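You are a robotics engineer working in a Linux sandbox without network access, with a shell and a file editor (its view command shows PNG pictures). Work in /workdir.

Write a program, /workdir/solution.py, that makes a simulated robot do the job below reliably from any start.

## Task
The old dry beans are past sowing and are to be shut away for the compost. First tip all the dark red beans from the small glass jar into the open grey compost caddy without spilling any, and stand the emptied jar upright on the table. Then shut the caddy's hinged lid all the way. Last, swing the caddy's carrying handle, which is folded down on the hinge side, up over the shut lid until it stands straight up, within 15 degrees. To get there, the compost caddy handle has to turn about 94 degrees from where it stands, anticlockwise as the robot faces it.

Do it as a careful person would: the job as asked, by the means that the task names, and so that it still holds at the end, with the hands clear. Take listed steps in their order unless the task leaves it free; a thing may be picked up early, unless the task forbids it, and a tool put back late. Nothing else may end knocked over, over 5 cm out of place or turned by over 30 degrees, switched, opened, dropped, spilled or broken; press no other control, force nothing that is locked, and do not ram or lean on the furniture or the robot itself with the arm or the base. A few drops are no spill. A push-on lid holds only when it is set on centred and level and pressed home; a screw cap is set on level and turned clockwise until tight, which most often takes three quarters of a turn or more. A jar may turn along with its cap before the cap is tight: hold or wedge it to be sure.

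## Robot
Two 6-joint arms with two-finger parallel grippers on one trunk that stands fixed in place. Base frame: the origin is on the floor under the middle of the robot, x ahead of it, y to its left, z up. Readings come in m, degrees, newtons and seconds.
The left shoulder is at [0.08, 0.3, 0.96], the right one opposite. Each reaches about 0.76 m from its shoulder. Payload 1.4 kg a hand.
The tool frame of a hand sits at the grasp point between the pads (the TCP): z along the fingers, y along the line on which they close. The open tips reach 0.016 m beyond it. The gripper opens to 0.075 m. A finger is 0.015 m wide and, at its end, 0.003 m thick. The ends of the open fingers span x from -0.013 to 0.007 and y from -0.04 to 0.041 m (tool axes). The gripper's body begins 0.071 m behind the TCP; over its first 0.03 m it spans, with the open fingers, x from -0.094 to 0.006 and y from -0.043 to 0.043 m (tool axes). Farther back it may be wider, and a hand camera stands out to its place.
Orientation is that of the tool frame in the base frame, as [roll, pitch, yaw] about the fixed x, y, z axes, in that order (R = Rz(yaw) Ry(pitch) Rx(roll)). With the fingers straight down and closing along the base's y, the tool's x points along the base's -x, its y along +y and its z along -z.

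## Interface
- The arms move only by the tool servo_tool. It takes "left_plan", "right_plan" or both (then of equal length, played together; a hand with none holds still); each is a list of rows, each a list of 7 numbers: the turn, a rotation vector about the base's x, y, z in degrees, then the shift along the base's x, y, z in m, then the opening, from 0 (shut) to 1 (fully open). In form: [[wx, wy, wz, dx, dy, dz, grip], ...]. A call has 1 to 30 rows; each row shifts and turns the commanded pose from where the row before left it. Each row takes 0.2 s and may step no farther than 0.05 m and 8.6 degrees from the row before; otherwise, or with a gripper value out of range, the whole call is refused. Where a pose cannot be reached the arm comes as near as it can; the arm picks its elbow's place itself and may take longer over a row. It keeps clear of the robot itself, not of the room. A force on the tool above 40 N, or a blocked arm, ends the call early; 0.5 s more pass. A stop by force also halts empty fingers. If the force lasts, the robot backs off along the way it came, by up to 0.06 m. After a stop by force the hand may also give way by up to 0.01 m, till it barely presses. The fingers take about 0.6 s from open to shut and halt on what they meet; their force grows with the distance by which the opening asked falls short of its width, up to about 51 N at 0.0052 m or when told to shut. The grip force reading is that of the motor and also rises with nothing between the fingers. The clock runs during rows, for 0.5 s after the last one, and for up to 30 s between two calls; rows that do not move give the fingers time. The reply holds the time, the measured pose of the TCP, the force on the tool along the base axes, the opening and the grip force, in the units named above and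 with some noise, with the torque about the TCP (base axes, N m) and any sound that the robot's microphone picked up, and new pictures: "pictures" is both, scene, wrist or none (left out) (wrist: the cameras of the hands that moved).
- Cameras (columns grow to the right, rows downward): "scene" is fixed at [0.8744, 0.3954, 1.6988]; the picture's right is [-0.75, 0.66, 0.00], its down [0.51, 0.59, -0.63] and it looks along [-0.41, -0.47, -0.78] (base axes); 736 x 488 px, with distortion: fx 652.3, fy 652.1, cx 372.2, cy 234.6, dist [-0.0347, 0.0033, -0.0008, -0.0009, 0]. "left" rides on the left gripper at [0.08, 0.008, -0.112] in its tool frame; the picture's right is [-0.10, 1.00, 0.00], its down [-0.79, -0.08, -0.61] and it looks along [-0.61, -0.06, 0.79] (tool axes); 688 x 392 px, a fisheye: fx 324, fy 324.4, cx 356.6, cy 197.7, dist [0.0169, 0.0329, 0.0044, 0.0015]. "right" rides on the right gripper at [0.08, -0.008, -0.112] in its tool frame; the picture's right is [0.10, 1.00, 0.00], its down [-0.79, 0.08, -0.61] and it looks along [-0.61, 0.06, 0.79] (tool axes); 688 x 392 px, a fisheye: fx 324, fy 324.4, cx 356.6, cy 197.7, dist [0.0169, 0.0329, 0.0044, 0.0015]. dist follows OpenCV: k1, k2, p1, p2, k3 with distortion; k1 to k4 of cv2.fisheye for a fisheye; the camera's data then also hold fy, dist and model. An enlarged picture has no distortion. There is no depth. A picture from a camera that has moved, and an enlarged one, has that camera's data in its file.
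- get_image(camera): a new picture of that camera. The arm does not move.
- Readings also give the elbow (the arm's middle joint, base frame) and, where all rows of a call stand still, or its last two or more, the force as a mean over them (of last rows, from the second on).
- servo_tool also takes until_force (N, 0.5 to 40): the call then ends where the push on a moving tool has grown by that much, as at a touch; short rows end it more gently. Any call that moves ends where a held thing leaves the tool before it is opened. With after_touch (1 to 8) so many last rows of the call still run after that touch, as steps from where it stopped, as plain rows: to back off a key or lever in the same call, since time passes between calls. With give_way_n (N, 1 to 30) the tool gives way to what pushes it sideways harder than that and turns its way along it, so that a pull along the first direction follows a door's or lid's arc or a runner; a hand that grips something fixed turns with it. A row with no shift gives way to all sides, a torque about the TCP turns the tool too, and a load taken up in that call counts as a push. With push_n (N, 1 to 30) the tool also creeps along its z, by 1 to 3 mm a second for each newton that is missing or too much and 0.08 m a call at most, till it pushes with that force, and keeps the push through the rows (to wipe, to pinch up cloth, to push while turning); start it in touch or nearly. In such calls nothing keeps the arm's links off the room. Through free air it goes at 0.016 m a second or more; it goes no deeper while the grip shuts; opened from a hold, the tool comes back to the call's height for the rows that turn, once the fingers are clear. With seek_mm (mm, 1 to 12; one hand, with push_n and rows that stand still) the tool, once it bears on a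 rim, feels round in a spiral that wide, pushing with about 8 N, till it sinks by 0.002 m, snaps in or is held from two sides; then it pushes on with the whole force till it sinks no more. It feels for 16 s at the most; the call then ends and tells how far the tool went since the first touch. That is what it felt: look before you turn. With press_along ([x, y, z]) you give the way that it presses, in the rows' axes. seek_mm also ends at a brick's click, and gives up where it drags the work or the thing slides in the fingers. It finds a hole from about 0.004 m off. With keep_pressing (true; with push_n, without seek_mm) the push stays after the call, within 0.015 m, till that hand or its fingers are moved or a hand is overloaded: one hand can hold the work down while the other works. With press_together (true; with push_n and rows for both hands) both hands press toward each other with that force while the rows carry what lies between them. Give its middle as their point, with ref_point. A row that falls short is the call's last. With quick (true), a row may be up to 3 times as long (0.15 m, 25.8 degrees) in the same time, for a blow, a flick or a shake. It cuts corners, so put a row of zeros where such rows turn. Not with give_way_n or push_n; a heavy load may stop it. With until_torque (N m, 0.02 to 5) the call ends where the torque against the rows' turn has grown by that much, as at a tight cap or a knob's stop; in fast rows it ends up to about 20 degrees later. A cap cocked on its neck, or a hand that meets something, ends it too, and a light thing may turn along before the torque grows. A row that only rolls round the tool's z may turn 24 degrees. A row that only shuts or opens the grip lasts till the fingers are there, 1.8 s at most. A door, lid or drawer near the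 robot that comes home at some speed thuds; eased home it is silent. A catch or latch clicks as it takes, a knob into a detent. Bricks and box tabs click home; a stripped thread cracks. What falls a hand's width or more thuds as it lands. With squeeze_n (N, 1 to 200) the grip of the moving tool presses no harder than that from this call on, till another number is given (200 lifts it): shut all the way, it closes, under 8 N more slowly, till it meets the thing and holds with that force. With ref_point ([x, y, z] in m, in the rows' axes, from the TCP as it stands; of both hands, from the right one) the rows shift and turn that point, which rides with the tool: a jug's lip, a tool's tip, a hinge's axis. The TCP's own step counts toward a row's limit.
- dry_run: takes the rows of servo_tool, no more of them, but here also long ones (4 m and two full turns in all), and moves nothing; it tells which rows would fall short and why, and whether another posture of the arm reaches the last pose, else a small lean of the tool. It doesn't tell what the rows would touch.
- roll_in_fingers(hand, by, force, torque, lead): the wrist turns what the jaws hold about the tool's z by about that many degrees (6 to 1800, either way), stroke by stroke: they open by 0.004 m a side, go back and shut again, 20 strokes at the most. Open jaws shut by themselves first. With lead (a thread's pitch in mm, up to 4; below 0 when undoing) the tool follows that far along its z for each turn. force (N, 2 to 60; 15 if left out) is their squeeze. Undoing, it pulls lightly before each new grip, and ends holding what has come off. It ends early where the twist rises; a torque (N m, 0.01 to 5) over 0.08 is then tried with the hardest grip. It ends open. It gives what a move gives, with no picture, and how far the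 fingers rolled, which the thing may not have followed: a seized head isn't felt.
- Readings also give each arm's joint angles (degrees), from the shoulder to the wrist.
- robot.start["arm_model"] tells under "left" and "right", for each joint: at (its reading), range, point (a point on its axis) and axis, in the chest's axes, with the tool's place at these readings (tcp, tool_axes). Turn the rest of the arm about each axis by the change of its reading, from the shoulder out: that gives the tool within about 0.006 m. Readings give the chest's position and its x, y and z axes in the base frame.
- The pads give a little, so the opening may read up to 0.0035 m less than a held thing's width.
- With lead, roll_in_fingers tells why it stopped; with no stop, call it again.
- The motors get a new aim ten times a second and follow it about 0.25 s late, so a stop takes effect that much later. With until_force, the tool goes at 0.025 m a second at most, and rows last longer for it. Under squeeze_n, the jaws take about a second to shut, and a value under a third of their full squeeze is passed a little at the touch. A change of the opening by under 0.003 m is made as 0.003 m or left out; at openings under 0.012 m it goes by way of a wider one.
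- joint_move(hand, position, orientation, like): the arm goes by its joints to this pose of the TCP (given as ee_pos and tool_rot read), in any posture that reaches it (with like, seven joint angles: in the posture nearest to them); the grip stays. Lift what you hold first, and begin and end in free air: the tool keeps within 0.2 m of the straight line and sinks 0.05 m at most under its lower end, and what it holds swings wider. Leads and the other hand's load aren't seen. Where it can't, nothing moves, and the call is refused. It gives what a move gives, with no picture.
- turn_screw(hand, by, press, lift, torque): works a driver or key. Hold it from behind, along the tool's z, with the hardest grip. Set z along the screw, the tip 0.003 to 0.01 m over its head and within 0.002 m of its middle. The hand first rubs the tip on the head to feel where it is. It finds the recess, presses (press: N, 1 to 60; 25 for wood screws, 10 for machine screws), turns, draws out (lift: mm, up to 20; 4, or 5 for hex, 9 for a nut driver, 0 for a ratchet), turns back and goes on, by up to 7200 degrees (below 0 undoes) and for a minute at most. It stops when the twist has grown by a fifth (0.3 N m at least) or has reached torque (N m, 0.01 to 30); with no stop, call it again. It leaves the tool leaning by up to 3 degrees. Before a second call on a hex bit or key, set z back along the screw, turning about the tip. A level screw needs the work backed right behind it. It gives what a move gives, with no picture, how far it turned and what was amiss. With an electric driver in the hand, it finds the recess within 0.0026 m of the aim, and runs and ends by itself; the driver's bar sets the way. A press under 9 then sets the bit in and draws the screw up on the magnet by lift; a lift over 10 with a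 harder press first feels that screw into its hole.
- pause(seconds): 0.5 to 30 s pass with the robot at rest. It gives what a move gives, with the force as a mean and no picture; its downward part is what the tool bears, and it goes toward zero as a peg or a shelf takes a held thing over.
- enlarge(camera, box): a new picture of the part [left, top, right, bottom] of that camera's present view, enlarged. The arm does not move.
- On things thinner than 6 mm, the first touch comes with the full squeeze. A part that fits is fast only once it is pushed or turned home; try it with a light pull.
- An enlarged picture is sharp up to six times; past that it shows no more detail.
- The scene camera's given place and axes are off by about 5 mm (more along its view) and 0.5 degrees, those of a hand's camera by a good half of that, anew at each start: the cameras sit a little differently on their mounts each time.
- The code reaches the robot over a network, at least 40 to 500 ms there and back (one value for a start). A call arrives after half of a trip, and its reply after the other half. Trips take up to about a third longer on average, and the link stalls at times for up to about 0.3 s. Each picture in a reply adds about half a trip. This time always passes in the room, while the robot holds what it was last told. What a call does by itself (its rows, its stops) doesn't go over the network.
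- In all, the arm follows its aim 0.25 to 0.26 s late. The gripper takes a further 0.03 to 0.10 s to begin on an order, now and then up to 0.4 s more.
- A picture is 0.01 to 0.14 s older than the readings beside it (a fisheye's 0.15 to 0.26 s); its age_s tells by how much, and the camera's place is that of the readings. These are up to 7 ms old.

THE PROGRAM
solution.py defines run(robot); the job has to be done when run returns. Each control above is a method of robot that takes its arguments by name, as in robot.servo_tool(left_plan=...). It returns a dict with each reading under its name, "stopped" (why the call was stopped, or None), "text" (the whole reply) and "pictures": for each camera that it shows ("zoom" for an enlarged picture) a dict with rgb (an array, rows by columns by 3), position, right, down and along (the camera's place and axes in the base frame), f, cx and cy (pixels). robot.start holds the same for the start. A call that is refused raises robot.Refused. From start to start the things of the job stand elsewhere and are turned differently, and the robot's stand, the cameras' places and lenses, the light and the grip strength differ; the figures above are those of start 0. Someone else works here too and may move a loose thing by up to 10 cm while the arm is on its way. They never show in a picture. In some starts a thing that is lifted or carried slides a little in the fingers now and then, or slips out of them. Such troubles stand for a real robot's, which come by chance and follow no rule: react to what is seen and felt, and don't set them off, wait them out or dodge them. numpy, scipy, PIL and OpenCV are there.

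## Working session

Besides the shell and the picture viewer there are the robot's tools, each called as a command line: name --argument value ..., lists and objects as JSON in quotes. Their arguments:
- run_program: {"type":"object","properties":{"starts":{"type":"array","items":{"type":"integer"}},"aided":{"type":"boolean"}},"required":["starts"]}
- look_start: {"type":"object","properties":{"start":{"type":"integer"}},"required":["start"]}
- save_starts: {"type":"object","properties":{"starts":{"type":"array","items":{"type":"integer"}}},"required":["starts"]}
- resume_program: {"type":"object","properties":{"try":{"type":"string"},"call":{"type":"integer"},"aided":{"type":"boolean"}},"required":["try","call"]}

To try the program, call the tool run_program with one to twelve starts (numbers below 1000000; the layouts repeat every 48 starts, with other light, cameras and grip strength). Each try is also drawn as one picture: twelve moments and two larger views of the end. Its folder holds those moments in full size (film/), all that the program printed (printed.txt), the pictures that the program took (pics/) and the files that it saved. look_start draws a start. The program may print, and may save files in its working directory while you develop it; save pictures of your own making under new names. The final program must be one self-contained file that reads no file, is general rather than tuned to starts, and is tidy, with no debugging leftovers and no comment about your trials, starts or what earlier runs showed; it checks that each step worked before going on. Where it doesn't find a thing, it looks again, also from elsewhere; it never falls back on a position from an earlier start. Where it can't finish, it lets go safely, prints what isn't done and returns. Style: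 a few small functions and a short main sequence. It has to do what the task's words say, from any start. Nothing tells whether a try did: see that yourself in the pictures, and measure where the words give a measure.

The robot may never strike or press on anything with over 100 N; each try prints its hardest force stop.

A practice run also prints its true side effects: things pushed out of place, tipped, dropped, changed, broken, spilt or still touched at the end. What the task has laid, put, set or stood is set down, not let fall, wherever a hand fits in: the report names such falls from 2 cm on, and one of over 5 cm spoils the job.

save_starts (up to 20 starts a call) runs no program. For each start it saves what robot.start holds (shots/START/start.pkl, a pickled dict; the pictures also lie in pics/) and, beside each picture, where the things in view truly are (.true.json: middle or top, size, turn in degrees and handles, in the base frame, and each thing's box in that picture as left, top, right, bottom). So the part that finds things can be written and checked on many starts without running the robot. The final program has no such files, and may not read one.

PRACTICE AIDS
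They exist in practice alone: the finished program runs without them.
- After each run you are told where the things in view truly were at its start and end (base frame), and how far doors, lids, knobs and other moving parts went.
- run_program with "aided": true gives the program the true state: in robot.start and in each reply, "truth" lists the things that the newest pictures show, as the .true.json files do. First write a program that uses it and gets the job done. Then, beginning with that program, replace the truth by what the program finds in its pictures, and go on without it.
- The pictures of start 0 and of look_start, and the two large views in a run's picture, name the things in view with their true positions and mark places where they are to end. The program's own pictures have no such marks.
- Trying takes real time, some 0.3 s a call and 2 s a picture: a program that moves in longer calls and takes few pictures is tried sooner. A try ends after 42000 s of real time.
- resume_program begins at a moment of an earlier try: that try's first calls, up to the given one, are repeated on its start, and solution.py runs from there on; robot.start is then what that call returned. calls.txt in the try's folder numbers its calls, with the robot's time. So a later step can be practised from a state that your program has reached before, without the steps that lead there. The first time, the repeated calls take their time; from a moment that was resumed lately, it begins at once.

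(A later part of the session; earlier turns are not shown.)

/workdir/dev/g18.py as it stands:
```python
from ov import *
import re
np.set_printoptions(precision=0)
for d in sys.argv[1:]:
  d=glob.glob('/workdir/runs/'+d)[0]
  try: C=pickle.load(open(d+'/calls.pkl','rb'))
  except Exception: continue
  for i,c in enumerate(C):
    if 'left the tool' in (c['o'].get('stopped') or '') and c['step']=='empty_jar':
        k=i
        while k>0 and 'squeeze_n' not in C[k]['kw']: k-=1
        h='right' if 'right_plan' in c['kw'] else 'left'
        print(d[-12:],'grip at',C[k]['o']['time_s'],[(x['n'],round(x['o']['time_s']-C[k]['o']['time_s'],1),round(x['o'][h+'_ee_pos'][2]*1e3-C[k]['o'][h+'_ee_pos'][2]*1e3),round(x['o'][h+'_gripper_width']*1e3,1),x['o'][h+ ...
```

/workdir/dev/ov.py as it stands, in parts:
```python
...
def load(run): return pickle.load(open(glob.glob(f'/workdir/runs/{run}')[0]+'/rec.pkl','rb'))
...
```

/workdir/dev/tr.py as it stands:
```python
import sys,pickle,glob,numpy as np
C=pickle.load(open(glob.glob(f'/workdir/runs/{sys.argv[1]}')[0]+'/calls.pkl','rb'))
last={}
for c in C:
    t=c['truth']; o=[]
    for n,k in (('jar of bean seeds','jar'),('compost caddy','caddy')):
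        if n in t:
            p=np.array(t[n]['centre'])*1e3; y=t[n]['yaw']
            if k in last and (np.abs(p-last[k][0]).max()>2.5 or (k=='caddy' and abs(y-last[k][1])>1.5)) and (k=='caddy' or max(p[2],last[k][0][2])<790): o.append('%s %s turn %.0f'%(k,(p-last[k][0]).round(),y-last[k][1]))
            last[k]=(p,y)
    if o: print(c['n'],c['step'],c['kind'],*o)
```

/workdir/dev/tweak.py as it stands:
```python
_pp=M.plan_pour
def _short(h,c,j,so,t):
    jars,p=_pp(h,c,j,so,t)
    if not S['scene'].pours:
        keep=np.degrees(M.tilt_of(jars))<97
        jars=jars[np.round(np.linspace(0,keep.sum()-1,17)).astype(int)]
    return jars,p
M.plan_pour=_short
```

```bash
cd /workdir/dev; python sm.py 037; python g18.py 037_start240; sed -n 15,50p ../runs/037_start240/log.txt | cut -c1-170
```

```text
## 240 (L0) jar0.82 cad0.87 held0.83 pitch ['21', '22', '17', '20', '19', '22', '28'] empty ['0.85', '0.57'] rest ['[0 0] -0', '[0 0] 0'] beans ['1342', '0'] pour ['0.5', '0.5', '0.8'] settle max 11 handle []
    HITCH empty_jar the right arm stopped in row 13 (right hand): the held thing left the tool; the commanded pose is now the measured one
    HITCH empty_jar there are beans left in the jar
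    moved: 16 empty_jar jar [4 1 0] turn -7; 20 empty_jar jar [ 0 -4 0] turn 1
## 245 (L5) jar0.90 cad0.75 held0.85 pitch ['21', '19', '18', '26', '18', '21'] empty ['0.96', '0.59'] rest ['[0 0] -0', '[0 0] 0'] beans ['2555', '0'] pour ['1.7', '2.1'] settle max 10 handle []
    HITCH empty_jar there are beans left in the jar
    moved: 90 empty_jar jar [ 8 3 -3] turn 0
## 248 (L8) jar0.87 cad0.66 held0.72 pitch ['18', '20', '20', '18', '18', '24'] empty ['0.97', '0.64'] rest ['[0 0] 0', '[1 0] 0'] beans ['2282', '0'] pour ['0.5', '0.4'] settle max 18 handle []
    HITCH empty_jar there are beans left in the jar
    moved: 94 empty_jar jar [ 6 -1 -4] turn 7
## 255 (L15) jar0.96 cad0.84 held0.84 pitch ['23', '23', '23', '23', '20', '22'] empty ['0.98', '0.62'] rest ['[0 0] -0', '[0 0] -0'] beans ['2193', '0'] pour ['2.2', '2.4'] settle max 12 handle []
    HITCH empty_jar there are beans left in the jar
037_start240 grip at 54.1 [(21, 0.0, 0, 66.1, 51.1), (24, 6.1, 15, 66.1, 51.2), (25, 8.1, 51, 66.1, 50.8), (27, 19.1, 196, 0.0, 39.0)]
 40.3    settle [ 1 -1  6] -> [ 0 -2  2] 1 [ 0.1  0.4 -0.  -0.   0.   0. ]
 40.3 sight_jar 13 moved [-5  2  8] err [11 -1  9] inhand [-15   5  88] 0.93
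 40.3 plan_grasp right 0.1
 43.7    settle [ 0 -1  3] -> [ 0 -1  3] 0 [ 0.1  0.4 -0.  -0.   0.   0. ]
 43.7 sight_jar 15 moved [-7  1  0] err [ 5  0 10] inhand [ 3  3 44] 1.03
 48.2    settle [0 1 3] -> [0 1 1] 1 [-0.   0.7 -0.2 -0.1  0.   0. ]
 48.2 sight_jar 18 moved [2 3 0] err [3 2 9] inhand [9 2 7] 1.21
 50.7    settle [ 1 -2  1] -> [ 1 -2  1] 0 [-0.   0.7 -0.2 -0.1  0.   0. ]
 52.5 grip right 0.056 -> 0.0661
 54.1 grip right 0 -> 0.0661
 54.1 sight_jar 22 moved [ 1 -5  0] err [4 0 9] inhand [ 4 -3  2] 1.13
 60.2    settle [ 0 -1 -9] -> [-1  0 -5] 1 [ 0.1 -0.8  0.2  0.3  0.   0. ]
 62.2    held jar err [ 4  4 12] tilt 0 1 w 0.0661
 62.2 held: pitch 21 h 65 d 1 1.18
 62.2 plan_pour 0.5 to 137 side [52. 35. 29. 25. 25.] gap 46
 62.2 route right gap 47 table 41 2.0s
 73.2    ! 27 ['heard: thud', 'stopped in row 13 (right hand): the held thing left the tool; the commanded pose is now the measured one']
 73.2 HITCH empty_jar the right arm stopped in row 13 (right hand): the held thing left the tool; the commanded pose is now the measured one
 73.2 PRINT empty_jar: the right arm stopped in row 13 (right hand): the held thing left the tool; the commanded pose is now the measured one
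 75.1 grip right 0.015 -> 0.015
 77.3 == empty_jar call 29
 77.3 update 30 ['caddy', 'jar'] missing [] caddy [-9 -2  0  0] jar [-9 -3  0] scores [0.61, 0.84]
 77.3 plan_grasp left 2711.7
 77.3 plan_grasp right 0.0
 81.6 grip right 0.075 -> 0.0749
 81.6 route right gap 98 table 161 0.4s
 85.6 update 33 ['caddy', 'jar'] missing [] caddy [-9 -2  0  0] jar [-8 -3  0] scores [0.59, 0.84]
 85.6 sight_jar 34 moved [16 -4  7] err [ 9 -7  7] inhand [-91 -11 182] 0.82
 85.6 plan_grasp right 0.1
 85.6 route right gap 59 table 42 0.4s
 96.1    settle [0 1 6] -> [-1  1  0] 1 [-0.1  0.6 -0.1 -0.1 -0.  -0. ]
 96.1 sight_jar 38 moved [0 8 2] err [9 1 8] inhand [-15   6  94] 0.97
 96.1 plan_grasp right 0.1
 99.7    settle [ 0 -2  1] -> [ 0 -2  1] 0 [-0.1  0.6 -0.1 -0.1 -0.  -0. ]
 99.7 sight_jar 40 moved [-4  1  0] err [5 2 9] inhand [-1  3 46] 1.08
102.7    settle [ 0 -1  1] -> [ 0 -1  1] 0 [-0.1  0.6 -0.1 -0.1 -0.  -0. ]
```

```bash
cd /workdir/dev; cat > g22.py <<'E'
import sys,glob,pickle,numpy as np
np.set_printoptions(precision=0,suppress=True,linewidth=200)
for d in sys.argv[1:]:
  d=glob.glob('/workdir/runs/'+d)[0]
  C=pickle.load(open(d+'/calls.pkl','rb'))
  for i,c in enumerate(C):
    if 'left the tool' in (c['o'].get('stopped') or '') and c['step'] in('empty_jar','tip_beans'):
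        h='right' if 'right_plan' in c['kw'] else 'left'
        R=np.array(c['kw'][h+'_plan']); row=int(c['o']['stopped'].split('row ')[1].split()[0])
        k=i
        while k>0 and 'squeeze_n' not in C[k]['kw']: k-=1
        g=np.array(C[k]['o'][h+'_ee_pos']); p0=np.array(C[i-1]['o'][h+'_ee_pos'])
        P=(p0-g+np.cumsum(R[:,3:6],0))*1e3; T=np.cumsum(np.linalg.norm(R[:,:3],axis=1))
        J=lambda c:np.array(c['truth']['jar of bean seeds']['centre'])
        j0=J(C[k]); later=[x for x in C[i+1:i+6] if x['kind']=='get_image']
        print(d[-12:],'row',row,'of',len(R),'thud' if 'thud' in c['o']['text'] else '','landed',later and (J(later[0])-j0)*1e3,'call start',(p0-g)*1e3,'end',(np.array(c['o'][h+'_ee_pos'])-g)*1e3)
        for r in range(max(0,row-8),min(row+1,len(R))): print('     ',r+1,P[r],'turn %.0f'%T[r])
E
python g22.py 037_start240 036_start164 033_start126 032_start91 027_start64 036_start130 028_start66 2>&1 | cut -c1-200
```

```text
Traceback (most recent call last):
  File "/workdir/dev/g22.py", line 12, in <module>
    g=np.array(C[k]['o'][h+'_ee_pos']); p0=np.array(C[i-1]['o'][h+'_ee_pos'])
                                                    ~~~~~~~~~~~^^^^^^^^^^^^^
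KeyError: 'right_ee_pos'
```

```bash
cd /workdir/dev; sed -i "s/p0=np.array(C\[i-1\]\['o'\]\[h+'_ee_pos'\])/p0=np.array([x for x in C[:i] if x['kind']=='servo_tool'][-1]['o'][h+'_ee_pos'])/" g22.py; python g22.py 037_start240 036_start164 033_start126 032_start91 027_start64 036_start130 028_start66 2>&1 | cut -c1-200
```

```text
037_start240 row 13 of 27 thud landed [-6. -6.  0.] call start [-18.  -2.  51.] end [ -3.   1. 196.]
      6 [-15.  -3.  71.] turn 3
      7 [-13.  -3.  83.] turn 4
      8 [-12.  -3.  96.] turn 5
      9 [-12.  -2. 110.] turn 7
      10 [-11.  -1. 126.] turn 8
      11 [-12.   0. 143.] turn 10
      12 [-12.   2. 162.] turn 12
      13 [-14.   5. 181.] turn 14
      14 [-17.   9. 201.] turn 16
036_start164 row 14 of 16 thud landed [-18.  47.  -9.] call start [-15.  -7.  60.] end [-29. -22. 237.]
      7 [-13. -23.  92.] turn 8
      8 [-13. -27. 111.] turn 11
      9 [-15. -30. 132.] turn 14
      10 [-18. -31. 153.] turn 18
      11 [-23. -31. 173.] turn 22
      12 [-29. -28. 190.] turn 27
      13 [-36. -22. 205.] turn 31
      14 [-44. -15. 216.] turn 36
      15 [-53.  -5. 225.] turn 40
033_start126 row 11 of 18 thud landed [8. 2. 0.] call start [-17.  -2.  54.] end [ 14.   6. 182.]
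      4 [-12.  -2.  63.] turn 2
      5 [-9. -1. 75.] turn 3
      6 [-5. -0. 88.] turn 5
      7 [ -2.   1. 104.] turn 7
      8 [  1.   3. 121.] turn 9
      9 [  4.   5. 141.] turn 11
      10 [  6.   7. 161.] turn 13
      11 [  7.  10. 183.] turn 16
      12 [  7.  13. 207.] turn 19
/032_start91 row 5 of 5  landed [-6. -3.  0.] call start [-4. -0. 17.] end [-10.  -1.  71.]
      1 [-6. -1. 20.] turn 0
      2 [-10.  -1.  28.] turn 0
      3 [-14.  -2.  38.] turn 0
      4 [-18.  -2.  46.] turn 0
      5 [-20.  -3.  49.] turn 0
/032_start91 row 10 of 17 thud landed [-14.   0.   0.] call start [-16.  -2.  48.] end [ -9.  14. 187.]
      3 [-15.  -0.  62.] turn 2
      4 [-15.   1.  72.] turn 3
      5 [-14.   2.  85.] turn 4
      6 [-15.   4.  99.] turn 6
      7 [-15.   7. 116.] turn 7
      8 [-16.  10. 135.] turn 10
      9 [-18.  14. 155.] turn 12
      10 [-21.  18. 177.] turn 14
      11 [-24.  24. 199.] turn 17
/027_start64 row 9 of 18  landed [-4. 12.  0.] call start [-15.  -7.  48.] end [  3.  -6. 167.]
      2 [-14.  -7.  53.] turn 1
      3 [-12.  -7.  60.] turn 2
      4 [-10.  -8.  70.] turn 3
      5 [-9. -8. 81.] turn 5
      6 [-7. -8. 95.] turn 7
      7 [ -5.  -7. 111.] turn 9
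      8 [ -5.  -6. 129.] turn 12
      9 [ -6.  -5. 149.] turn 15
      10 [ -8.  -2. 170.] turn 19
036_start130 row 6 of 7  landed [-16.   0.   0.] call start [-2. -1. 23.] end [-40. -14.  51.]
      1 [-5. -2. 23.] turn 0
      2 [-13.  -5.  22.] turn 0
      3 [-23.  -9.  21.] turn 1
      4 [-34. -13.  20.] turn 1
      5 [-45. -17.  19.] turn 1
      6 [-52. -20.  18.] turn 2
      7 [-55. -22.  18.] turn 2
/028_start66 row 5 of 5  landed [-6. -8.  0.] call start [ 0. -3. 21.] end [ -2. -14.  67.]
      1 [-0. -4. 25.] turn 0
      2 [-2. -8. 33.] turn 0
      3 [ -4. -12.  42.] turn 0
      4 [ -5. -16.  50.] turn 0
      5 [ -6. -17.  54.] turn 0
```

```bash
cd /workdir/dev; > tweak.py; > skip.txt; cp -r src src_038
```

```text
(no output)
```

run_program --starts '[288,289,290,291,292,293,294,295,296,297,298,299]' --aided true

```text
start 288: the program ran to its end; ended at 273 s after 97 calls; force stops 0; side effects: none; picture: runs/038_start288/film.png
truly, at the start (base frame, m): jar of bean seeds middle [0.759, -0.207, 0.783], turned -17.0 degrees; compost caddy middle [0.521, 0.096, 0.834], turned -178.0 degrees; patio table top [0.647, 0.173, 0.74], turned -45.0 degrees; compost caddy lid middle [0.525, -0.035, 1.019], turned to 108.0 degrees (shut 0.0, open 108.0); compost caddy handle middle [0.524, 0.002, 0.893], turned to -94.0 degrees (shut -94.0, open 94.0); garden trowel middle [0.577, 0.428, 0.755], turned -37.0 degrees; watering can middle [0.262, 0.601, 0.846], turned 135.0 degrees; sponge middle [0.081, 0.456, 0.756]; leaf stalk middle [0.579, 0.61, 1.02], turned to -0.0 degrees (shut 0.0, open 60.0); elephant ear plant middle [0.707, 0.523, 0.898], turned -45.0 degrees; grey clay pot middle [0.707, 0.524, 0.812], turned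 -45.0 degrees
truly, at the end (base frame, m): jar of bean seeds middle [0.768, -0.208, 0.783], turned -30.0 degrees; compost caddy middle [0.521, 0.096, 0.834], turned -178.0 degrees; patio table top [0.647, 0.173, 0.74], turned -45.0 degrees; compost caddy lid middle [0.521, 0.097, 0.935], turned to -0.0 degrees (shut 0.0, open 108.0); compost caddy handle middle [0.521, 0.098, 0.994], turned to 1.6 degrees (shut -94.0, open 94.0); watering can middle [0.262, 0.601, 0.846], turned 135.0 degrees; sponge middle [0.081, 0.456, 0.756]
truly, parts that move: compost caddy lid turns from 0 (shut) to 108 (open) degrees: 108 at the start, -0 to 108 on the way, -0 at the end; compost caddy handle turns from -94 (shut) to 94 (open) degrees: -94 at the start, -94 to 1.6 on the way, 1.6 at the end; leaf stalk turns from 0 (shut) to 60 (open) degrees: -0 at the start, -0 to -0 on the way, -0 at the end; leaf stalk turns from 0 (shut) to 60 (open) degrees: -0 at the start, -0 to -0 on the way, -0 at the end; leaf stalk turns from 0 (shut) to 60 (open) degrees: 0 at the start, 0 to 0 on the way, 0 at the end

start 289: the program ran to its end; ended at 256 s after 102 calls; force stops 0; side effects: spilled 5 ml or g; spilled 5 ml, and the words allow no drop; something was spilt; picture: runs/038_start289/film.png
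truly, at the start (base frame, m): jar of bean seeds middle [0.732, -0.159, 0.783], turned 53.0 degrees; compost caddy middle [0.618, 0.129, 0.834], turned -167.0 degrees; patio table top [0.718, 0.173, 0.74], turned -45.0 degrees; compost caddy lid middle [0.648, 0.002, 1.019], turned to 108.0 degrees (shut 0.0, open 108.0); compost caddy handle middle [0.639, 0.038, 0.893], turned to -94.0 degrees (shut -94.0, open 94.0); garden trowel middle [0.647, 0.428, 0.755], turned -37.0 degrees; sponge middle [0.152, 0.456, 0.756]; watering can middle [0.332, 0.601, 0.846], turned 135.0 degrees; leaf stalk middle [0.65, 0.61, 1.02], turned to -0.0 degrees (shut 0.0, open 60.0); elephant ear plant middle [0.778, 0.523, 0.898], turned -45.0 degrees; grey clay pot middle [0.777, 0.524, 0.812], turned -45.0 degrees
truly, at the end (base frame, m): jar of bean seeds middle [0.716, -0.161, 0.783], turned 60.0 degrees; compost caddy middle [0.618, 0.129, 0.834], turned -167.0 degrees; patio table top [0.718, 0.173, 0.74], turned -45.0 degrees; compost caddy lid middle [0.618, 0.13, 0.935], turned to -0.0 degrees (shut 0.0, open 108.0); compost caddy handle middle [0.619, 0.127, 0.994], turned to -1.1 degrees (shut -94.0, open 94.0); watering can middle [0.332, 0.601, 0.846], turned 135.0 degrees; sponge middle [0.152, 0.456, 0.756]
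truly, parts that move: compost caddy lid turns from 0 (shut) to 108 (open) degrees: 108 at the start, -0 to 108 on the way, -0 at the end; compost caddy handle turns from -94 (shut) to 94 (open) degrees: -94 at the start, -94 to -1.1 on the way, -1.1 at the end; leaf stalk turns from 0 (shut) to 60 (open) degrees: -0 at the start, -0 to -0 on the way, -0 at the end; leaf stalk turns from 0 (shut) to 60 (open) degrees: 0 at the start, 0 to 0 on the way, 0 at the end; leaf stalk turns from 0 (shut) to 60 (open) degrees: -0 at the start, -0 to -0 on the way, -0 at the end; leaf stalk turns from 0 (shut) to 60 (open) degrees: -0 at the start, -0 to -0 on the way, -0 at the end

start 290: the program ran to its end; ended at 312 s after 140 calls; force stops 0; side effects: none; picture: runs/038_start290/film.png
truly, at the start (base frame, m): jar of bean seeds middle [0.767, -0.062, 0.783], turned 50.0 degrees; compost caddy middle [0.587, 0.121, 0.834], turned -138.0 degrees; patio table top [0.718, 0.103, 0.74], turned -45.0 degrees; compost caddy lid middle [0.674, 0.024, 1.019], turned to 108.0 degrees (shut 0.0, open 108.0); compost caddy handle middle [0.65, 0.051, 0.893], turned to -94.0 degrees (shut -94.0, open 94.0); garden trowel middle [0.647, 0.358, 0.755], turned -37.0 degrees; watering can middle [0.332, 0.53, 0.846], turned 135.0 degrees; sponge middle [0.152, 0.385, 0.756]; leaf stalk middle [0.65, 0.54, 1.02], turned to -0.0 degrees (shut 0.0, open 60.0); elephant ear plant middle [0.778, 0.452, 0.898], turned -45.0 degrees; grey clay pot middle [0.777, 0.453, 0.812], turned -45.0 degrees; elephant ear bulb middle [0.443, 0.717, 0.789], turned 115.0 degrees
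truly, at the end (base frame, m): jar of bean seeds middle [0.736, -0.076, 0.783], turned 54.0 degrees; compost caddy middle [0.587, 0.121, 0.834], turned -138.0 degrees; patio table top [0.718, 0.103, 0.74], turned -45.0 degrees; compost caddy lid middle [0.587, 0.122, 0.935], turned to -0.0 degrees (shut 0.0, open 108.0); compost caddy handle middle [0.584, 0.125, 0.994], turned to 3.3 degrees (shut -94.0, open 94.0); watering can middle [0.332, 0.53, 0.846], turned 135.0 degrees; sponge middle [0.152, 0.385, 0.756]
truly, parts that move: compost caddy lid turns from 0 (shut) to 108 (open) degrees: 108 at the start, -0 to 108 on the way, -0 at the end; compost caddy handle turns from -94 (shut) to 94 (open) degrees: -94 at the start, -94 to 3.3 on the way, 3.3 at the end; leaf stalk turns from 0 (shut) to 60 (open) degrees: -0 at the start, -0 to -0 on the way, -0 at the end; leaf stalk turns from 0 (shut) to 60 (open) degrees: 0 at the start, 0 to 0 on the way, 0 at the end; leaf stalk turns from 0 (shut) to 60 (open) degrees: -0 at the start, -0 to -0 on the way, -0 at the end; leaf stalk turns from 0 (shut) to 60 (open) degrees: -0 at the start, -0 to -0 on the way, -0 at the end

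start 291: the program ran to its end; ended at 307 s after 117 calls; force stops 0; side effects: none; picture: runs/038_start291/film.png
truly, at the start (base frame, m): jar of bean seeds middle [0.687, -0.183, 0.783], turned 32.0 degrees; compost caddy middle [0.629, 0.084, 0.834], turned 153.0 degrees; patio table top [0.682, 0.138, 0.74], turned -45.0 degrees; compost caddy lid middle [0.57, -0.033, 1.019], turned to 108.0 degrees (shut 0.0, open 108.0); compost caddy handle middle [0.587, 0.0, 0.893], turned to -94.0 degrees (shut -94.0, open 94.0); garden trowel middle [0.612, 0.393, 0.755], turned -37.0 degrees; watering can middle [0.297, 0.566, 0.846], turned 135.0 degrees; sponge middle [0.117, 0.421, 0.756]; leaf stalk middle [0.615, 0.575, 1.02], turned to -0.0 degrees (shut 0.0, open 60.0); elephant ear plant middle [0.743, 0.488, 0.898], turned -45.0 degrees; grey clay pot middle [0.742, 0.488, 0.812], turned -45.0 degrees
truly, at the end (base frame, m): jar of bean seeds middle [0.696, -0.19, 0.783], turned 13.0 degrees; compost caddy middle [0.634, 0.083, 0.834], turned 152.0 degrees; patio table top [0.682, 0.138, 0.74], turned -45.0 degrees; compost caddy lid middle [0.634, 0.084, 0.935], turned to -0.0 degrees (shut 0.0, open 108.0); compost caddy handle middle [0.631, 0.078, 0.994], turned to -3.2 degrees (shut -94.0, open 94.0); watering can middle [0.297, 0.566, 0.846], turned 135.0 degrees; leaf stalk middle [0.615, 0.575, 1.02], turned to -0.0 degrees (shut 0.0, open 60.0); sponge middle [0.117, 0.421, 0.756]
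truly, parts that move: compost caddy lid turns from 0 (shut) to 108 (open) degrees: 108 at the start, -0 to 108 on the way, -0 at the end; compost caddy handle turns from -94 (shut) to 94 (open) degrees: -94 at the start, -94 to -3.2 on the way, -3.2 at the end; leaf stalk turns from 0 (shut) to 60 (open) degrees: -0 at the start, -0 to -0 on the way, -0 at the end; leaf stalk turns from 0 (shut) to 60 (open) degrees: -0 at the start, -0 to -0 on the way, -0 at the end; leaf stalk turns from 0 (shut) to 60 (open) degrees: -0 at the start, -0 to -0 on the way, -0 at the end; leaf stalk turns from 0 (shut) to 60 (open) degrees: 0 at the start, 0 to 0 on the way, 0 at the end; leaf stalk turns from 0 (shut) to 60 (open) degrees: 0 at the start, 0 to 0 on the way, 0 at the end
empty_jar: the right arm stopped in row 5 (right hand): the held thing left the tool; the commanded pose is no

start 292: the program ran to its end; ended at 333 s after 138 calls; force stops 0; side effects: none; picture: runs/038_start292/film.png
truly, at the start (base frame, m): jar of bean seeds middle [0.8, -0.129, 0.783], turned 133.0 degrees; compost caddy middle [0.506, 0.1, 0.834], turned 173.0 degrees; patio table top [0.718, 0.103, 0.74], turned -45.0 degrees; compost caddy lid middle [0.489, -0.029, 1.019], turned to 108.0 degrees (shut 0.0, open 108.0); compost caddy handle middle [0.494, 0.007, 0.893], turned to -94.0 degrees (shut -94.0, open 94.0); garden trowel middle [0.647, 0.358, 0.755], turned -37.0 degrees; watering can middle [0.332, 0.53, 0.846], turned 135.0 degrees; sponge middle [0.152, 0.385, 0.756]; leaf stalk middle [0.65, 0.54, 1.02], turned to -0.0 degrees (shut 0.0, open 60.0); elephant ear plant middle [0.778, 0.452, 0.898], turned -45.0 degrees; grey clay pot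 middle [0.777, 0.453, 0.812], turned -45.0 degrees; elephant ear bulb middle [0.443, 0.717, 0.789], turned 115.0 degrees
truly, at the end (base frame, m): jar of bean seeds middle [0.744, -0.124, 0.783], turned 133.0 degrees; compost caddy middle [0.509, 0.099, 0.834], turned 173.0 degrees; patio table top [0.718, 0.103, 0.74], turned -45.0 degrees; compost caddy lid middle [0.509, 0.1, 0.935], turned to -0.0 degrees (shut 0.0, open 108.0); compost caddy handle middle [0.508, 0.097, 0.994], turned to -1.2 degrees (shut -94.0, open 94.0); watering can middle [0.332, 0.53, 0.846], turned 135.0 degrees; sponge middle [0.152, 0.385, 0.756]
truly, parts that move: compost caddy lid turns from 0 (shut) to 108 (open) degrees: 108 at the start, -0 to 108 on the way, -0 at the end; compost caddy handle turns from -94 (shut) to 94 (open) degrees: -94 at the start, -94 to 5.6 on the way, -1.2 at the end; leaf stalk turns from 0 (shut) to 60 (open) degrees: -0 at the start, -0 to -0 on the way, -0 at the end

start 293: the program ran to its end; ended at 222 s after 96 calls; force stops 0; side effects: none; picture: runs/038_start293/film.png
truly, at the start (base frame, m): jar of bean seeds middle [0.665, -0.083, 0.783], turned 155.0 degrees; compost caddy middle [0.458, 0.184, 0.834], turned 35.0 degrees; patio table top [0.647, 0.173, 0.74], turned -45.0 degrees; compost caddy lid middle [0.384, 0.292, 1.019], turned to 108.0 degrees (shut 0.0, open 108.0); compost caddy handle middle [0.405, 0.262, 0.893], turned to -94.0 degrees (shut -94.0, open 94.0); sponge middle [0.081, 0.456, 0.756]; watering can middle [0.262, 0.601, 0.846], turned 135.0 degrees; garden trowel middle [0.577, 0.428, 0.755], turned -37.0 degrees; leaf stalk middle [0.579, 0.61, 1.02], turned to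 -0.0 degrees (shut 0.0, open 60.0); elephant ear bulb middle [0.373, 0.788, 0.789], turned 115.0 degrees; elephant ear plant middle [0.707, 0.523, 0.898], turned -45.0 degrees; grey clay pot middle [0.707, 0.524, 0.812], turned -45.0 degrees
truly, at the end (base frame, m): jar of bean seeds middle [0.674, -0.077, 0.783], turned 151.0 degrees; compost caddy middle [0.458, 0.184, 0.834], turned 35.0 degrees; patio table top [0.647, 0.173, 0.74], turned -45.0 degrees; compost caddy lid middle [0.458, 0.184, 0.935], turned to -0.0 degrees (shut 0.0, open 108.0); compost caddy handle middle [0.463, 0.178, 0.994], turned to 5.1 degrees (shut -94.0, open 94.0); watering can middle [0.262, 0.601, 0.846], turned 135.0 degrees; leaf stalk middle [0.579, 0.61, 1.02], turned to -0.0 degrees (shut 0.0, open 60.0); sponge middle [0.081, 0.456, 0.756]
truly, parts that move: compost caddy lid turns from 0 (shut) to 108 (open) degrees: 108 at the start, -0 to 108 on the way, -0 at the end; compost caddy handle turns from -94 (shut) to 94 (open) degrees: -94 at the start, -94 to 5.1 on the way, 5.1 at the end; leaf stalk turns from 0 (shut) to 60 (open) degrees: -0 at the start, -0 to -0 on the way, -0 at the end; leaf stalk turns from 0 (shut) to 60 (open) degrees: -0 at the start, -0 to -0 on the way, -0 at the end; leaf stalk turns from 0 (shut) to 60 (open) degrees: -0 at the start, -0 to -0 on the way, -0 at the end

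start 294: the program ran to its end; ended at 274 s after 120 calls; force stops 0; side effects: none; picture: runs/038_start294/film.png
truly, at the start (base frame, m): jar of bean seeds middle [0.791, -0.144, 0.783], turned 50.0 degrees; compost caddy middle [0.497, 0.105, 0.834], turned 59.0 degrees; patio table top [0.682, 0.138, 0.74], turned -45.0 degrees; compost caddy lid middle [0.385, 0.171, 1.019], turned to 108.0 degrees (shut 0.0, open 108.0); compost caddy handle middle [0.417, 0.153, 0.893], turned to -94.0 degrees (shut -94.0, open 94.0); garden trowel middle [0.612, 0.393, 0.755], turned -37.0 degrees; elephant ear plant middle [0.743, 0.488, 0.898], turned -45.0 degrees; grey clay pot middle [0.742, 0.488, 0.812], turned -45.0 degrees; leaf stalk middle [0.615, 0.575, 1.02], turned to -0.0 degrees (shut 0.0, open 60.0); watering can middle [0.297, 0.566, 0.846], turned 135.0 degrees; glass jar middle [0.89, 0.439, 0.827], turned -45.0 degrees
truly, at the end (base frame, m): jar of bean seeds middle [0.752, -0.143, 0.783], turned 35.0 degrees; compost caddy middle [0.499, 0.107, 0.834], turned 59.0 degrees; patio table top [0.682, 0.138, 0.74], turned -45.0 degrees; compost caddy lid middle [0.499, 0.107, 0.935], turned to -0.0 degrees (shut 0.0, open 108.0); compost caddy handle middle [0.499, 0.107, 0.994], turned to 0.3 degrees (shut -94.0, open 94.0); watering can middle [0.297, 0.566, 0.846], turned 135.0 degrees; sponge middle [0.117, 0.421, 0.756]; leaf stalk middle [0.615, 0.575, 1.02], turned to -0.0 degrees (shut 0.0, open 60.0)
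truly, parts that move: compost caddy lid turns from 0 (shut) to 108 (open) degrees: 108 at the start, 0 to 108 on the way, -0 at the end; compost caddy handle turns from -94 (shut) to 94 (open) degrees: -94 at the start, -94 to 0.3 on the way, 0.3 at the end; leaf stalk turns from 0 (shut) to 60 (open) degrees: -0 at the start, -0 to -0 on the way, -0 at the end; leaf stalk turns from 0 (shut) to 60 (open) degrees: -0 at the start, -0 to -0 on the way, -0 at the end; leaf stalk turns from 0 (shut) to 60 (open) degrees: -0 at the start, -0 to -0 on the way, -0 at the end

start 295: the program ran to its end; ended at 299 s after 102 calls; force stops 0; side effects: none; picture: runs/038_start295/film.png
truly, at the start (base frame, m): jar of bean seeds middle [0.648, -0.176, 0.783], turned 24.0 degrees; compost caddy middle [0.574, 0.006, 0.834], turned -155.0 degrees; patio table top [0.682, 0.138, 0.74], turned -45.0 degrees; compost caddy lid middle [0.63, -0.112, 1.019], turned to 108.0 degrees (shut 0.0, open 108.0); compost caddy handle middle [0.614, -0.079, 0.893], turned to -94.0 degrees (shut -94.0, open 94.0); garden trowel middle [0.612, 0.393, 0.755], turned -37.0 degrees; watering can middle [0.297, 0.566, 0.846], turned 135.0 degrees; sponge middle [0.117, 0.421, 0.756]; leaf stalk middle [0.615, 0.575, 1.02], turned to -0.0 degrees (shut 0.0, open 60.0); elephant ear plant middle [0.743, 0.488, 0.898], turned -45.0 degrees; grey clay pot middle [0.742, 0.488, 0.812], turned -45.0 degrees
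truly, at the end (base frame, m): jar of bean seeds middle [0.65, -0.18, 0.783], turned 10.0 degrees; compost caddy middle [0.574, 0.006, 0.834], turned -155.0 degrees; patio table top [0.682, 0.138, 0.74], turned -45.0 degrees; compost caddy lid middle [0.574, 0.007, 0.935], turned to -0.0 degrees (shut 0.0, open 108.0); compost caddy handle middle [0.574, 0.006, 0.994], turned to -0.1 degrees (shut -94.0, open 94.0); watering can middle [0.297, 0.566, 0.846], turned 135.0 degrees; sponge middle [0.117, 0.421, 0.756]; leaf stalk middle [0.615, 0.575, 1.02], turned to -0.0 degrees (shut 0.0, open 60.0)
truly, parts that move: compost caddy lid turns from 0 (shut) to 108 (open) degrees: 108 at the start, -0 to 108 on the way, -0 at the end; compost caddy handle turns from -94 (shut) to 94 (open) degrees: -94 at the start, -94 to -0.1 on the way, -0.1 at the end; leaf stalk turns from 0 (shut) to 60 (open) degrees: -0 at the start, -0 to -0 on the way, -0 at the end; leaf stalk turns from 0 (shut) to 60 (open) degrees: -0 at the start, -0 to -0 on the way, -0 at the end; leaf stalk turns from 0 (shut) to 60 (open) degrees: -0 at the start, -0 to -0 on the way, -0 at the end

start 296: the program ran to its end; ended at 242 s after 93 calls; force stops 0; side effects: none; picture: runs/038_start296/film.png
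truly, at the start (base frame, m): jar of bean seeds middle [0.604, -0.233, 0.783], turned -80.0 degrees; compost caddy middle [0.554, 0.038, 0.834], turned 169.0 degrees; patio table top [0.682, 0.138, 0.74], turned -45.0 degrees; compost caddy lid middle [0.528, -0.09, 1.019], turned to 108.0 degrees (shut 0.0, open 108.0); compost caddy handle middle [0.535, -0.054, 0.893], turned to -94.0 degrees (shut -94.0, open 94.0); garden trowel middle [0.612, 0.393, 0.755], turned -37.0 degrees; watering can middle [0.297, 0.566, 0.846], turned 135.0 degrees; sponge middle [0.117, 0.421, 0.756]; leaf stalk middle [0.615, 0.575, 1.02], turned to -0.0 degrees (shut 0.0, open 60.0); elephant ear plant middle [0.743, 0.488, 0.898], turned -45.0 degrees; grey clay pot middle [0.742, 0.488, 0.812], turned -45.0 degrees
truly, at the end (base frame, m): jar of bean seeds middle [0.607, -0.238, 0.783], turned -78.0 degrees; compost caddy middle [0.554, 0.038, 0.834], turned 169.0 degrees; patio table top [0.682, 0.138, 0.74], turned -45.0 degrees; compost caddy lid middle [0.554, 0.039, 0.935], turned to -0.0 degrees (shut 0.0, open 108.0); compost caddy handle middle [0.553, 0.037, 0.994], turned to -0.7 degrees (shut -94.0, open 94.0); watering can middle [0.297, 0.566, 0.846], turned 135.0 degrees; sponge middle [0.117, 0.421, 0.756]
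truly, parts that move: compost caddy lid turns from 0 (shut) to 108 (open) degrees: 108 at the start, -0 to 108 on the way, -0 at the end; compost caddy handle turns from -94 (shut) to 94 (open) degrees: -94 at the start, -94 to -0.7 on the way, -0.7 at the end; leaf stalk turns from 0 (shut) to 60 (open) degrees: -0 at the start, -0 to -0 on the way, -0 at the end; leaf stalk turns from 0 (shut) to 60 (open) degrees: -0 at the start, -0 to -0 on the way, -0 at the end; leaf stalk turns from 0 (shut) to 60 (open) degrees: 0 at the start, 0 to 0 on the way, 0 at the end

start 297: the program ran to its end; ended at 257 s after 97 calls; force stops 0; side effects: none; picture: runs/038_start297/film.png
truly, at the start (base frame, m): jar of bean seeds middle [0.77, -0.131, 0.783], turned 122.0 degrees; compost caddy middle [0.54, 0.037, 0.834], turned 50.0 degrees; patio table top [0.682, 0.138, 0.74], turned -45.0 degrees; compost caddy lid middle [0.439, 0.12, 1.019], turned to 108.0 degrees (shut 0.0, open 108.0); compost caddy handle middle [0.468, 0.097, 0.893], turned to -94.0 degrees (shut -94.0, open 94.0); garden trowel middle [0.612, 0.393, 0.755], turned -37.0 degrees; watering can middle [0.297, 0.566, 0.846], turned 135.0 degrees; sponge middle [0.117, 0.421, 0.756]; leaf stalk middle [0.615, 0.575, 1.02], turned to -0.0 degrees (shut 0.0, open 60.0); elephant ear plant middle [0.743, 0.488, 0.898], turned -45.0 degrees; grey clay pot middle [0.742, 0.488, 0.812], turned -45.0 degrees
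truly, at the end (base frame, m): jar of bean seeds middle [0.775, -0.129, 0.783], turned 122.0 degrees; compost caddy middle [0.544, 0.038, 0.834], turned 51.0 degrees; patio table top [0.682, 0.138, 0.74], turned -45.0 degrees; compost caddy lid middle [0.545, 0.038, 0.935], turned to -0.0 degrees (shut 0.0, open 108.0); compost caddy handle middle [0.544, 0.039, 0.994], turned to -0.6 degrees (shut -94.0, open 94.0); watering can middle [0.297, 0.566, 0.846], turned 135.0 degrees; leaf stalk middle [0.615, 0.575, 1.02], turned to -0.0 degrees (shut 0.0, open 60.0); sponge middle [0.117, 0.421, 0.756]
truly, parts that move: compost caddy lid turns from 0 (shut) to 108 (open) degrees: 108 at the start, -0 to 108 on the way, -0 at the end; compost caddy handle turns from -94 (shut) to 94 (open) degrees: -94 at the start, -94 to -0.6 on the way, -0.6 at the end; leaf stalk turns from 0 (shut) to 60 (open) degrees: -0 at the start, -0 to -0 on the way, -0 at the end

start 298: the program ran to its end; ended at 295 s after 131 calls; force stops 0; side effects: none; picture: runs/038_start298/film.png
truly, at the start (base frame, m): jar of bean seeds middle [0.804, -0.183, 0.783], turned 42.0 degrees; compost caddy middle [0.57, 0.05, 0.834], turned -128.0 degrees; patio table top [0.718, 0.103, 0.74], turned -45.0 degrees; compost caddy lid middle [0.672, -0.031, 1.019], turned to 108.0 degrees (shut 0.0, open 108.0); compost caddy handle middle [0.643, -0.009, 0.893], turned to -94.0 degrees (shut -94.0, open 94.0); garden trowel middle [0.647, 0.358, 0.755], turned -37.0 degrees; watering can middle [0.332, 0.53, 0.846], turned 135.0 degrees; sponge middle [0.152, 0.385, 0.756]; leaf stalk middle [0.65, 0.54, 1.02], turned to -0.0 degrees (shut 0.0, open 60.0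); elephant ear plant middle [0.778, 0.452, 0.898], turned -45.0 degrees; grey clay pot middle [0.777, 0.453, 0.812], turned -45.0 degrees; elephant ear bulb middle [0.443, 0.717, 0.789], turned 115.0 degrees
truly, at the end (base frame, m): jar of bean seeds middle [0.758, -0.183, 0.783], turned 54.0 degrees; compost caddy middle [0.57, 0.05, 0.834], turned -128.0 degrees; patio table top [0.718, 0.103, 0.74], turned -45.0 degrees; compost caddy lid middle [0.569, 0.05, 0.935], turned to -0.0 degrees (shut 0.0, open 108.0); compost caddy handle middle [0.566, 0.052, 0.994], turned to 2.8 degrees (shut -94.0, open 94.0); watering can middle [0.332, 0.53, 0.846], turned 135.0 degrees; sponge middle [0.152, 0.385, 0.756]; leaf stalk middle [0.65, 0.54, 1.02], turned to -0.0 degrees (shut 0.0, open 60.0)
truly, parts that move: compost caddy lid turns from 0 (shut) to 108 (open) degrees: 108 at the start, -0 to 108 on the way, -0 at the end; compost caddy handle turns from -94 (shut) to 94 (open) degrees: -94 at the start, -94 to 2.8 on the way, 2.8 at the end; leaf stalk turns from 0 (shut) to 60 (open) degrees: -0 at the start, -0 to -0 on the way, -0 at the end

start 299: the program ran to its end; ended at 324 s after 129 calls; force stops 0; side effects: none; picture: runs/038_start299/film.png
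truly, at the start (base frame, m): jar of bean seeds middle [0.75, 0.001, 0.783], turned 148.0 degrees; compost caddy middle [0.579, 0.181, 0.834], turned -163.0 degrees; patio table top [0.718, 0.173, 0.74], turned -45.0 degrees; compost caddy lid middle [0.617, 0.056, 1.019], turned to 108.0 degrees (shut 0.0, open 108.0); compost caddy handle middle [0.606, 0.091, 0.893], turned to -94.0 degrees (shut -94.0, open 94.0); garden trowel middle [0.647, 0.428, 0.755], turned -37.0 degrees; sponge middle [0.152, 0.456, 0.756]; watering can middle [0.332, 0.601, 0.846], turned 135.0 degrees; leaf stalk middle [0.65, 0.61, 1.02], turned to -0.0 degrees (shut 0.0, open 60.0); elephant ear plant middle [0.778, 0.523, 0.898], turned -45.0 degrees; grey clay pot middle [0.777, 0.524, 0.812], turned -45.0 degrees
truly, at the end (base frame, m): jar of bean seeds middle [0.704, -0.019, 0.783], turned 140.0 degrees; compost caddy middle [0.579, 0.181, 0.834], turned -163.0 degrees; patio table top [0.718, 0.173, 0.74], turned -45.0 degrees; compost caddy lid middle [0.579, 0.182, 0.935], turned to -0.0 degrees (shut 0.0, open 108.0); compost caddy handle middle [0.578, 0.186, 0.994], turned to 3.1 degrees (shut -94.0, open 94.0); watering can middle [0.332, 0.601, 0.846], turned 135.0 degrees; sponge middle [0.152, 0.456, 0.756]
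truly, parts that move: compost caddy lid turns from 0 (shut) to 108 (open) degrees: 108 at the start, -0 to 108 on the way, -0 at the end; compost caddy handle turns from -94 (shut) to 94 (open) degrees: -94 at the start, -94 to 3.1 on the way, 3.1 at the end; leaf stalk turns from 0 (shut) to 60 (open) degrees: -0 at the start, -0 to -0 on the way, 0 at the end; leaf stalk turns from 0 (shut) to 60 (open) degrees: -0 at the start, -0 to -0 on the way, -0 at the end; leaf stalk turns from 0 (shut) to 60 (open) degrees: 0 at the start, 0 to 0 on the way, 0 at the end; leaf stalk turns from 0 (shut) to 60 (open) degrees: -0 at the start, -0 to -0 on the way, -0 at the end
```

```bash
cd /workdir/dev; python sm.py 038 | cut -c1-260; sed -n '/held: pitch/,/== set_down/p' ../runs/038_start289/log.txt | cut -c1-170; cat pg.py; ls ../runs/038_start289/pics ../runs/038_start289/film
```

```text
## 288 (L0) jar0.90 cad0.82 held0.88 pitch ['21', '22', '21'] empty ['0.60'] rest ['[0 0] -0'] beans ['0'] pour ['0.5'] settle max 4 handle [('1.5', '1.6')]
    moved: 16 empty_jar jar [7 0 0] turn -12; 23 empty_jar jar [-7 0 6] turn 0
## 289 (L1) jar0.93 cad0.78 held0.81 pitch ['27', '24', '36'] empty ['0.67'] rest ['[0 0] 0'] beans ['0'] pour ['10.2'] settle max 21 handle [('-1.5', '-1.1')]
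    moved: 49 empty_jar jar [ 5 1 -1] turn 0
## 290 (L2) jar0.89 cad0.77 held1.01 pitch ['31', '22', '16'] empty ['0.65'] rest ['[-40 -19] 0', '[0 0] 0'] beans ['0'] pour ['3.9'] settle max 15 handle [('3.0', '3.3')]
    moved: 27 empty_jar jar [-7 -2 6] turn 0
## 291 (L3) jar0.87 cad0.79 held0.86 pitch ['20', '22', '24'] empty ['0.59'] rest ['[0 0] -0'] beans ['0'] pour ['4.0'] settle max 15 handle [('-1.5', '-3.2')]
    HITCH empty_jar the right arm stopped in row 5 (right hand): the held thing left the tool; the commanded pose is now the measured one
    moved: 16 empty_jar jar [4 0 0] turn -9; 69 empty_jar jar [ 4 -1 -2] turn 2; 70 empty_jar jar [-4 0 0] turn -7; 89 press_lid caddy [ 3 -1 0] turn -1
## 292 (L4) jar0.84 cad0.82 held0.94 pitch ['19', '20', '20'] empty ['0.49'] rest ['[-52   0] 0', '[0 0] -0'] beans ['0'] pour ['0.5'] settle max 22 handle [('6.0', '5.6'), ('0.0', '0.1'), ('-1.5', '-1.2')]
    moved: 22 empty_jar jar [-7 -1 5] turn 0; 51 empty_jar jar [-6 -1 6] turn 0; 120 raise_handle caddy [ 3 -1 0] turn 0
## 293 (L5) jar0.87 cad0.74 held0.87 pitch ['20', '16', '19'] empty ['0.57'] rest ['[0 0] 0'] beans ['0'] pour ['1.4'] settle max 10 handle [('4.5', '5.1')]
    moved: 46 empty_jar jar [ 4 3 -2] turn 1
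## 294 (L6) jar0.79 cad0.87 held0.79 pitch ['16', '21', '19'] empty ['0.63'] rest ['[-40   0] -0', '[0 0] 0'] beans ['0'] pour ['1.1'] settle max 10 handle [('0.0', '0.3')]
    moved: 22 empty_jar jar [-6 -1 6] turn 0; 72 empty_jar jar [ 7 -1 -4] turn -6
## 295 (L7) jar1.03 cad0.81 held0.89 pitch ['26', '21', '24'] empty ['0.64'] rest ['[0 0] 0'] beans ['0'] pour ['1.6'] settle max 10 handle [('0.0', '-0.1')]
    moved: 51 empty_jar jar [-2 -4 0] turn -9
## 296 (L8) jar1.00 cad0.84 held0.85 pitch ['21', '22', '22'] empty ['0.62'] rest ['[0 0] 0'] beans ['0'] pour ['0.5'] settle max 17 handle [('0.0', '-0.7')]
## 297 (L9) jar0.97 cad0.80 held0.87 pitch ['20', '17', '19'] empty ['0.53'] rest ['[0 0] 0'] beans ['0'] pour ['1.0'] settle max 6 handle [('0.0', '-0.6')]
    moved: 23 empty_jar jar [-6 -1 4] turn -1; 69 press_lid caddy [2 0 0] turn 2
## 298 (L10) jar0.89 cad0.75 held0.86 pitch ['25', '21', '21'] empty ['0.55'] rest ['[-42   0] 0', '[0 0] 0'] beans ['0'] pour ['1.5'] settle max 8 handle [('3.0', '2.8')]
    moved: 24 empty_jar jar [-8 -2 4] turn 0; 82 empty_jar jar [ 1 4 -1] turn 12
## 299 (L11) jar0.89 cad0.81 held1.01 pitch ['22', '17', '19'] empty ['0.71'] rest ['[-45 -20] 0', '[0 0] -0'] beans ['0'] pour ['6.1'] settle max 11 handle [('4.5', '3.1')]
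    moved: 22 empty_jar jar [-5 -2 6] turn 0; 78 empty_jar jar [-6 -2 0] turn -11
 48.7 held: pitch 27 h 64 d 6 1.12
 48.7 plan_pour 10.2 to 140 side [-75. -72. -61. -82. -73.] gap 40
 48.7 route right gap 46 table 51 0.5s
 79.7    settle [-1 -3  9] -> [-1 -1  2] 1 [ 0.1  0.8 -0.1 -0.3  0.   0.1]
 79.7    held jar err [ 3  0 16] tilt 66 64 w 0.0648
 79.7 update 29 ['caddy'] missing [] caddy [ 4  7  0 -1] jar None scores [0.53]
 79.7    held jar err [ 3  0 16] tilt 66 64 w 0.0648
 79.7 held: pitch 24 h 64 d 5 1.06
 79.7 sight_caddy 30 turn [ 1. -2.  1.] 0.78
 79.7    lined_up [ 3 -3 15] err [ 6  5 15 -1]
 84.7    settle [-4  1 -2] -> [-4  1 -2] 0 [ 0.1  0.8 -0.1 -0.3  0.   0.1]
 95.3    settle [  1   1 -15] -> [-1  1 -3] 2 [ 0.  -0.6 -0.7 -0.6 -0.2  0.1]
112.0    settle [-3 -4 20] -> [-3 -4 20] 0 [ 0.  -0.6 -0.7 -0.6 -0.2  0.1]
123.3 plan_rest [0 0] 0
123.3 route right gap 50 table 53 0.5s
134.0    held jar err [14  4 17] tilt 1 11 w 0.0629
134.0 held: pitch 36 h 59 d 15 0.81
134.0 == set_down call 44
"""during the pour: the model gap (true caddy, read arm) of each arm ball to the lid/body; pg.py RUN"""
from ov import *
np.set_printoptions(precision=0)
for run in sys.argv[1:]:
    d=glob.glob(f'/workdir/runs/{run}')[0]; C=pickle.load(open(d+'/calls.pkl','rb')); R=load(run)
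    r=[r for r in R if r['held'] is not None and len(r['fits'])>1 and r['camera']!='scene'][-1]; t=tcad(r); jar=inverse(r['pose'])@r['held']; h=r['camera']
    seen=r['fits'][-1][1]; print(run,'view',r['n'],'seen-true',row(t,seen)[:3],(place(seen,RIM*UP[None])-place(t,RIM*UP[None]))*1e3,'lid top',(place(lid_frame(seen,LID_OPEN),-.19*X[None])-place(lid_frame(t,LID_OPEN),-.19*X[None]))*1e3)
    for c in C[r['n']-4:r['n']+9]:
        if c['kind']!='servo_tool': continue
        o=c['o']; P=frame(o[h+'_ee_pos'],Rotation.from_euler('xyz',o[h+'_tool_rot'],degrees=True).as_matrix()); q=posture(h,P); sh=hand_balls(.066,jar); cen,ra=arm_balls(h,q,sh)
        g=distance(cen,lid_solids(t,LID_OPEN)[0])-ra; k=g.argmin(); j=c['truth']['jar of bean seeds']
        print(c['n'],'tilt',j.get('tilt'),'q',np.degrees(q),'lid gap %.0f'%(g[k]*1e3),'ball',k,(sh[k]*1e3 if k<len(sh) else 'arm'),'in lid',place(inverse(lid_frame(t,LID_OPEN)),cen[k][None])[0]*1e3,'jar read-true',((P@jar)[:3,3]+.043*(P@jar)[:3,2]-j['centre'])*1e3)
../runs/038_start289/film:
00_0s.png
01_18s.png
02_39s.png
03_79s.png
04_94s.png
05_123s.png
06_150s.png
07_165s.png
08_179s.png
09_203s.png
10_242s.png
11_256s.png

../runs/038_start289/pics:
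000_left.json
000_left.png
000_right.json
000_right.png
000_scene.json
000_scene.png
007_scene.json
007_scene.png
011_scene.json
011_scene.png
012_right.json
012_right.png
017_right.json
017_right.png
019_right.json
019_right.png
022_right.json
022_right.png
026_right.json
026_right.png
031_right.json
031_right.png
037_scene.json
037_scene.png
038_right.json
038_right.png
059_right.json
059_right.png
073_right.json
073_right.png
074_scene.json
074_scene.png
075_scene.json
075_scene.png
079_scene.json
079_scene.png
081_scene.json
081_scene.png
082_scene.json
082_scene.png
089_scene.json
089_scene.png
097_scene.json
097_scene.png
102_scene.json
102_scene.png
103_right.json
103_right.png
105_right.json
105_right.png
108_right.json
108_right.png
111_right.json
111_right.png
116_scene.json
116_scene.png
117_zoom.json
117_zoom.png
124_scene.json
124_scene.png
125_zoom.json
125_zoom.png
```

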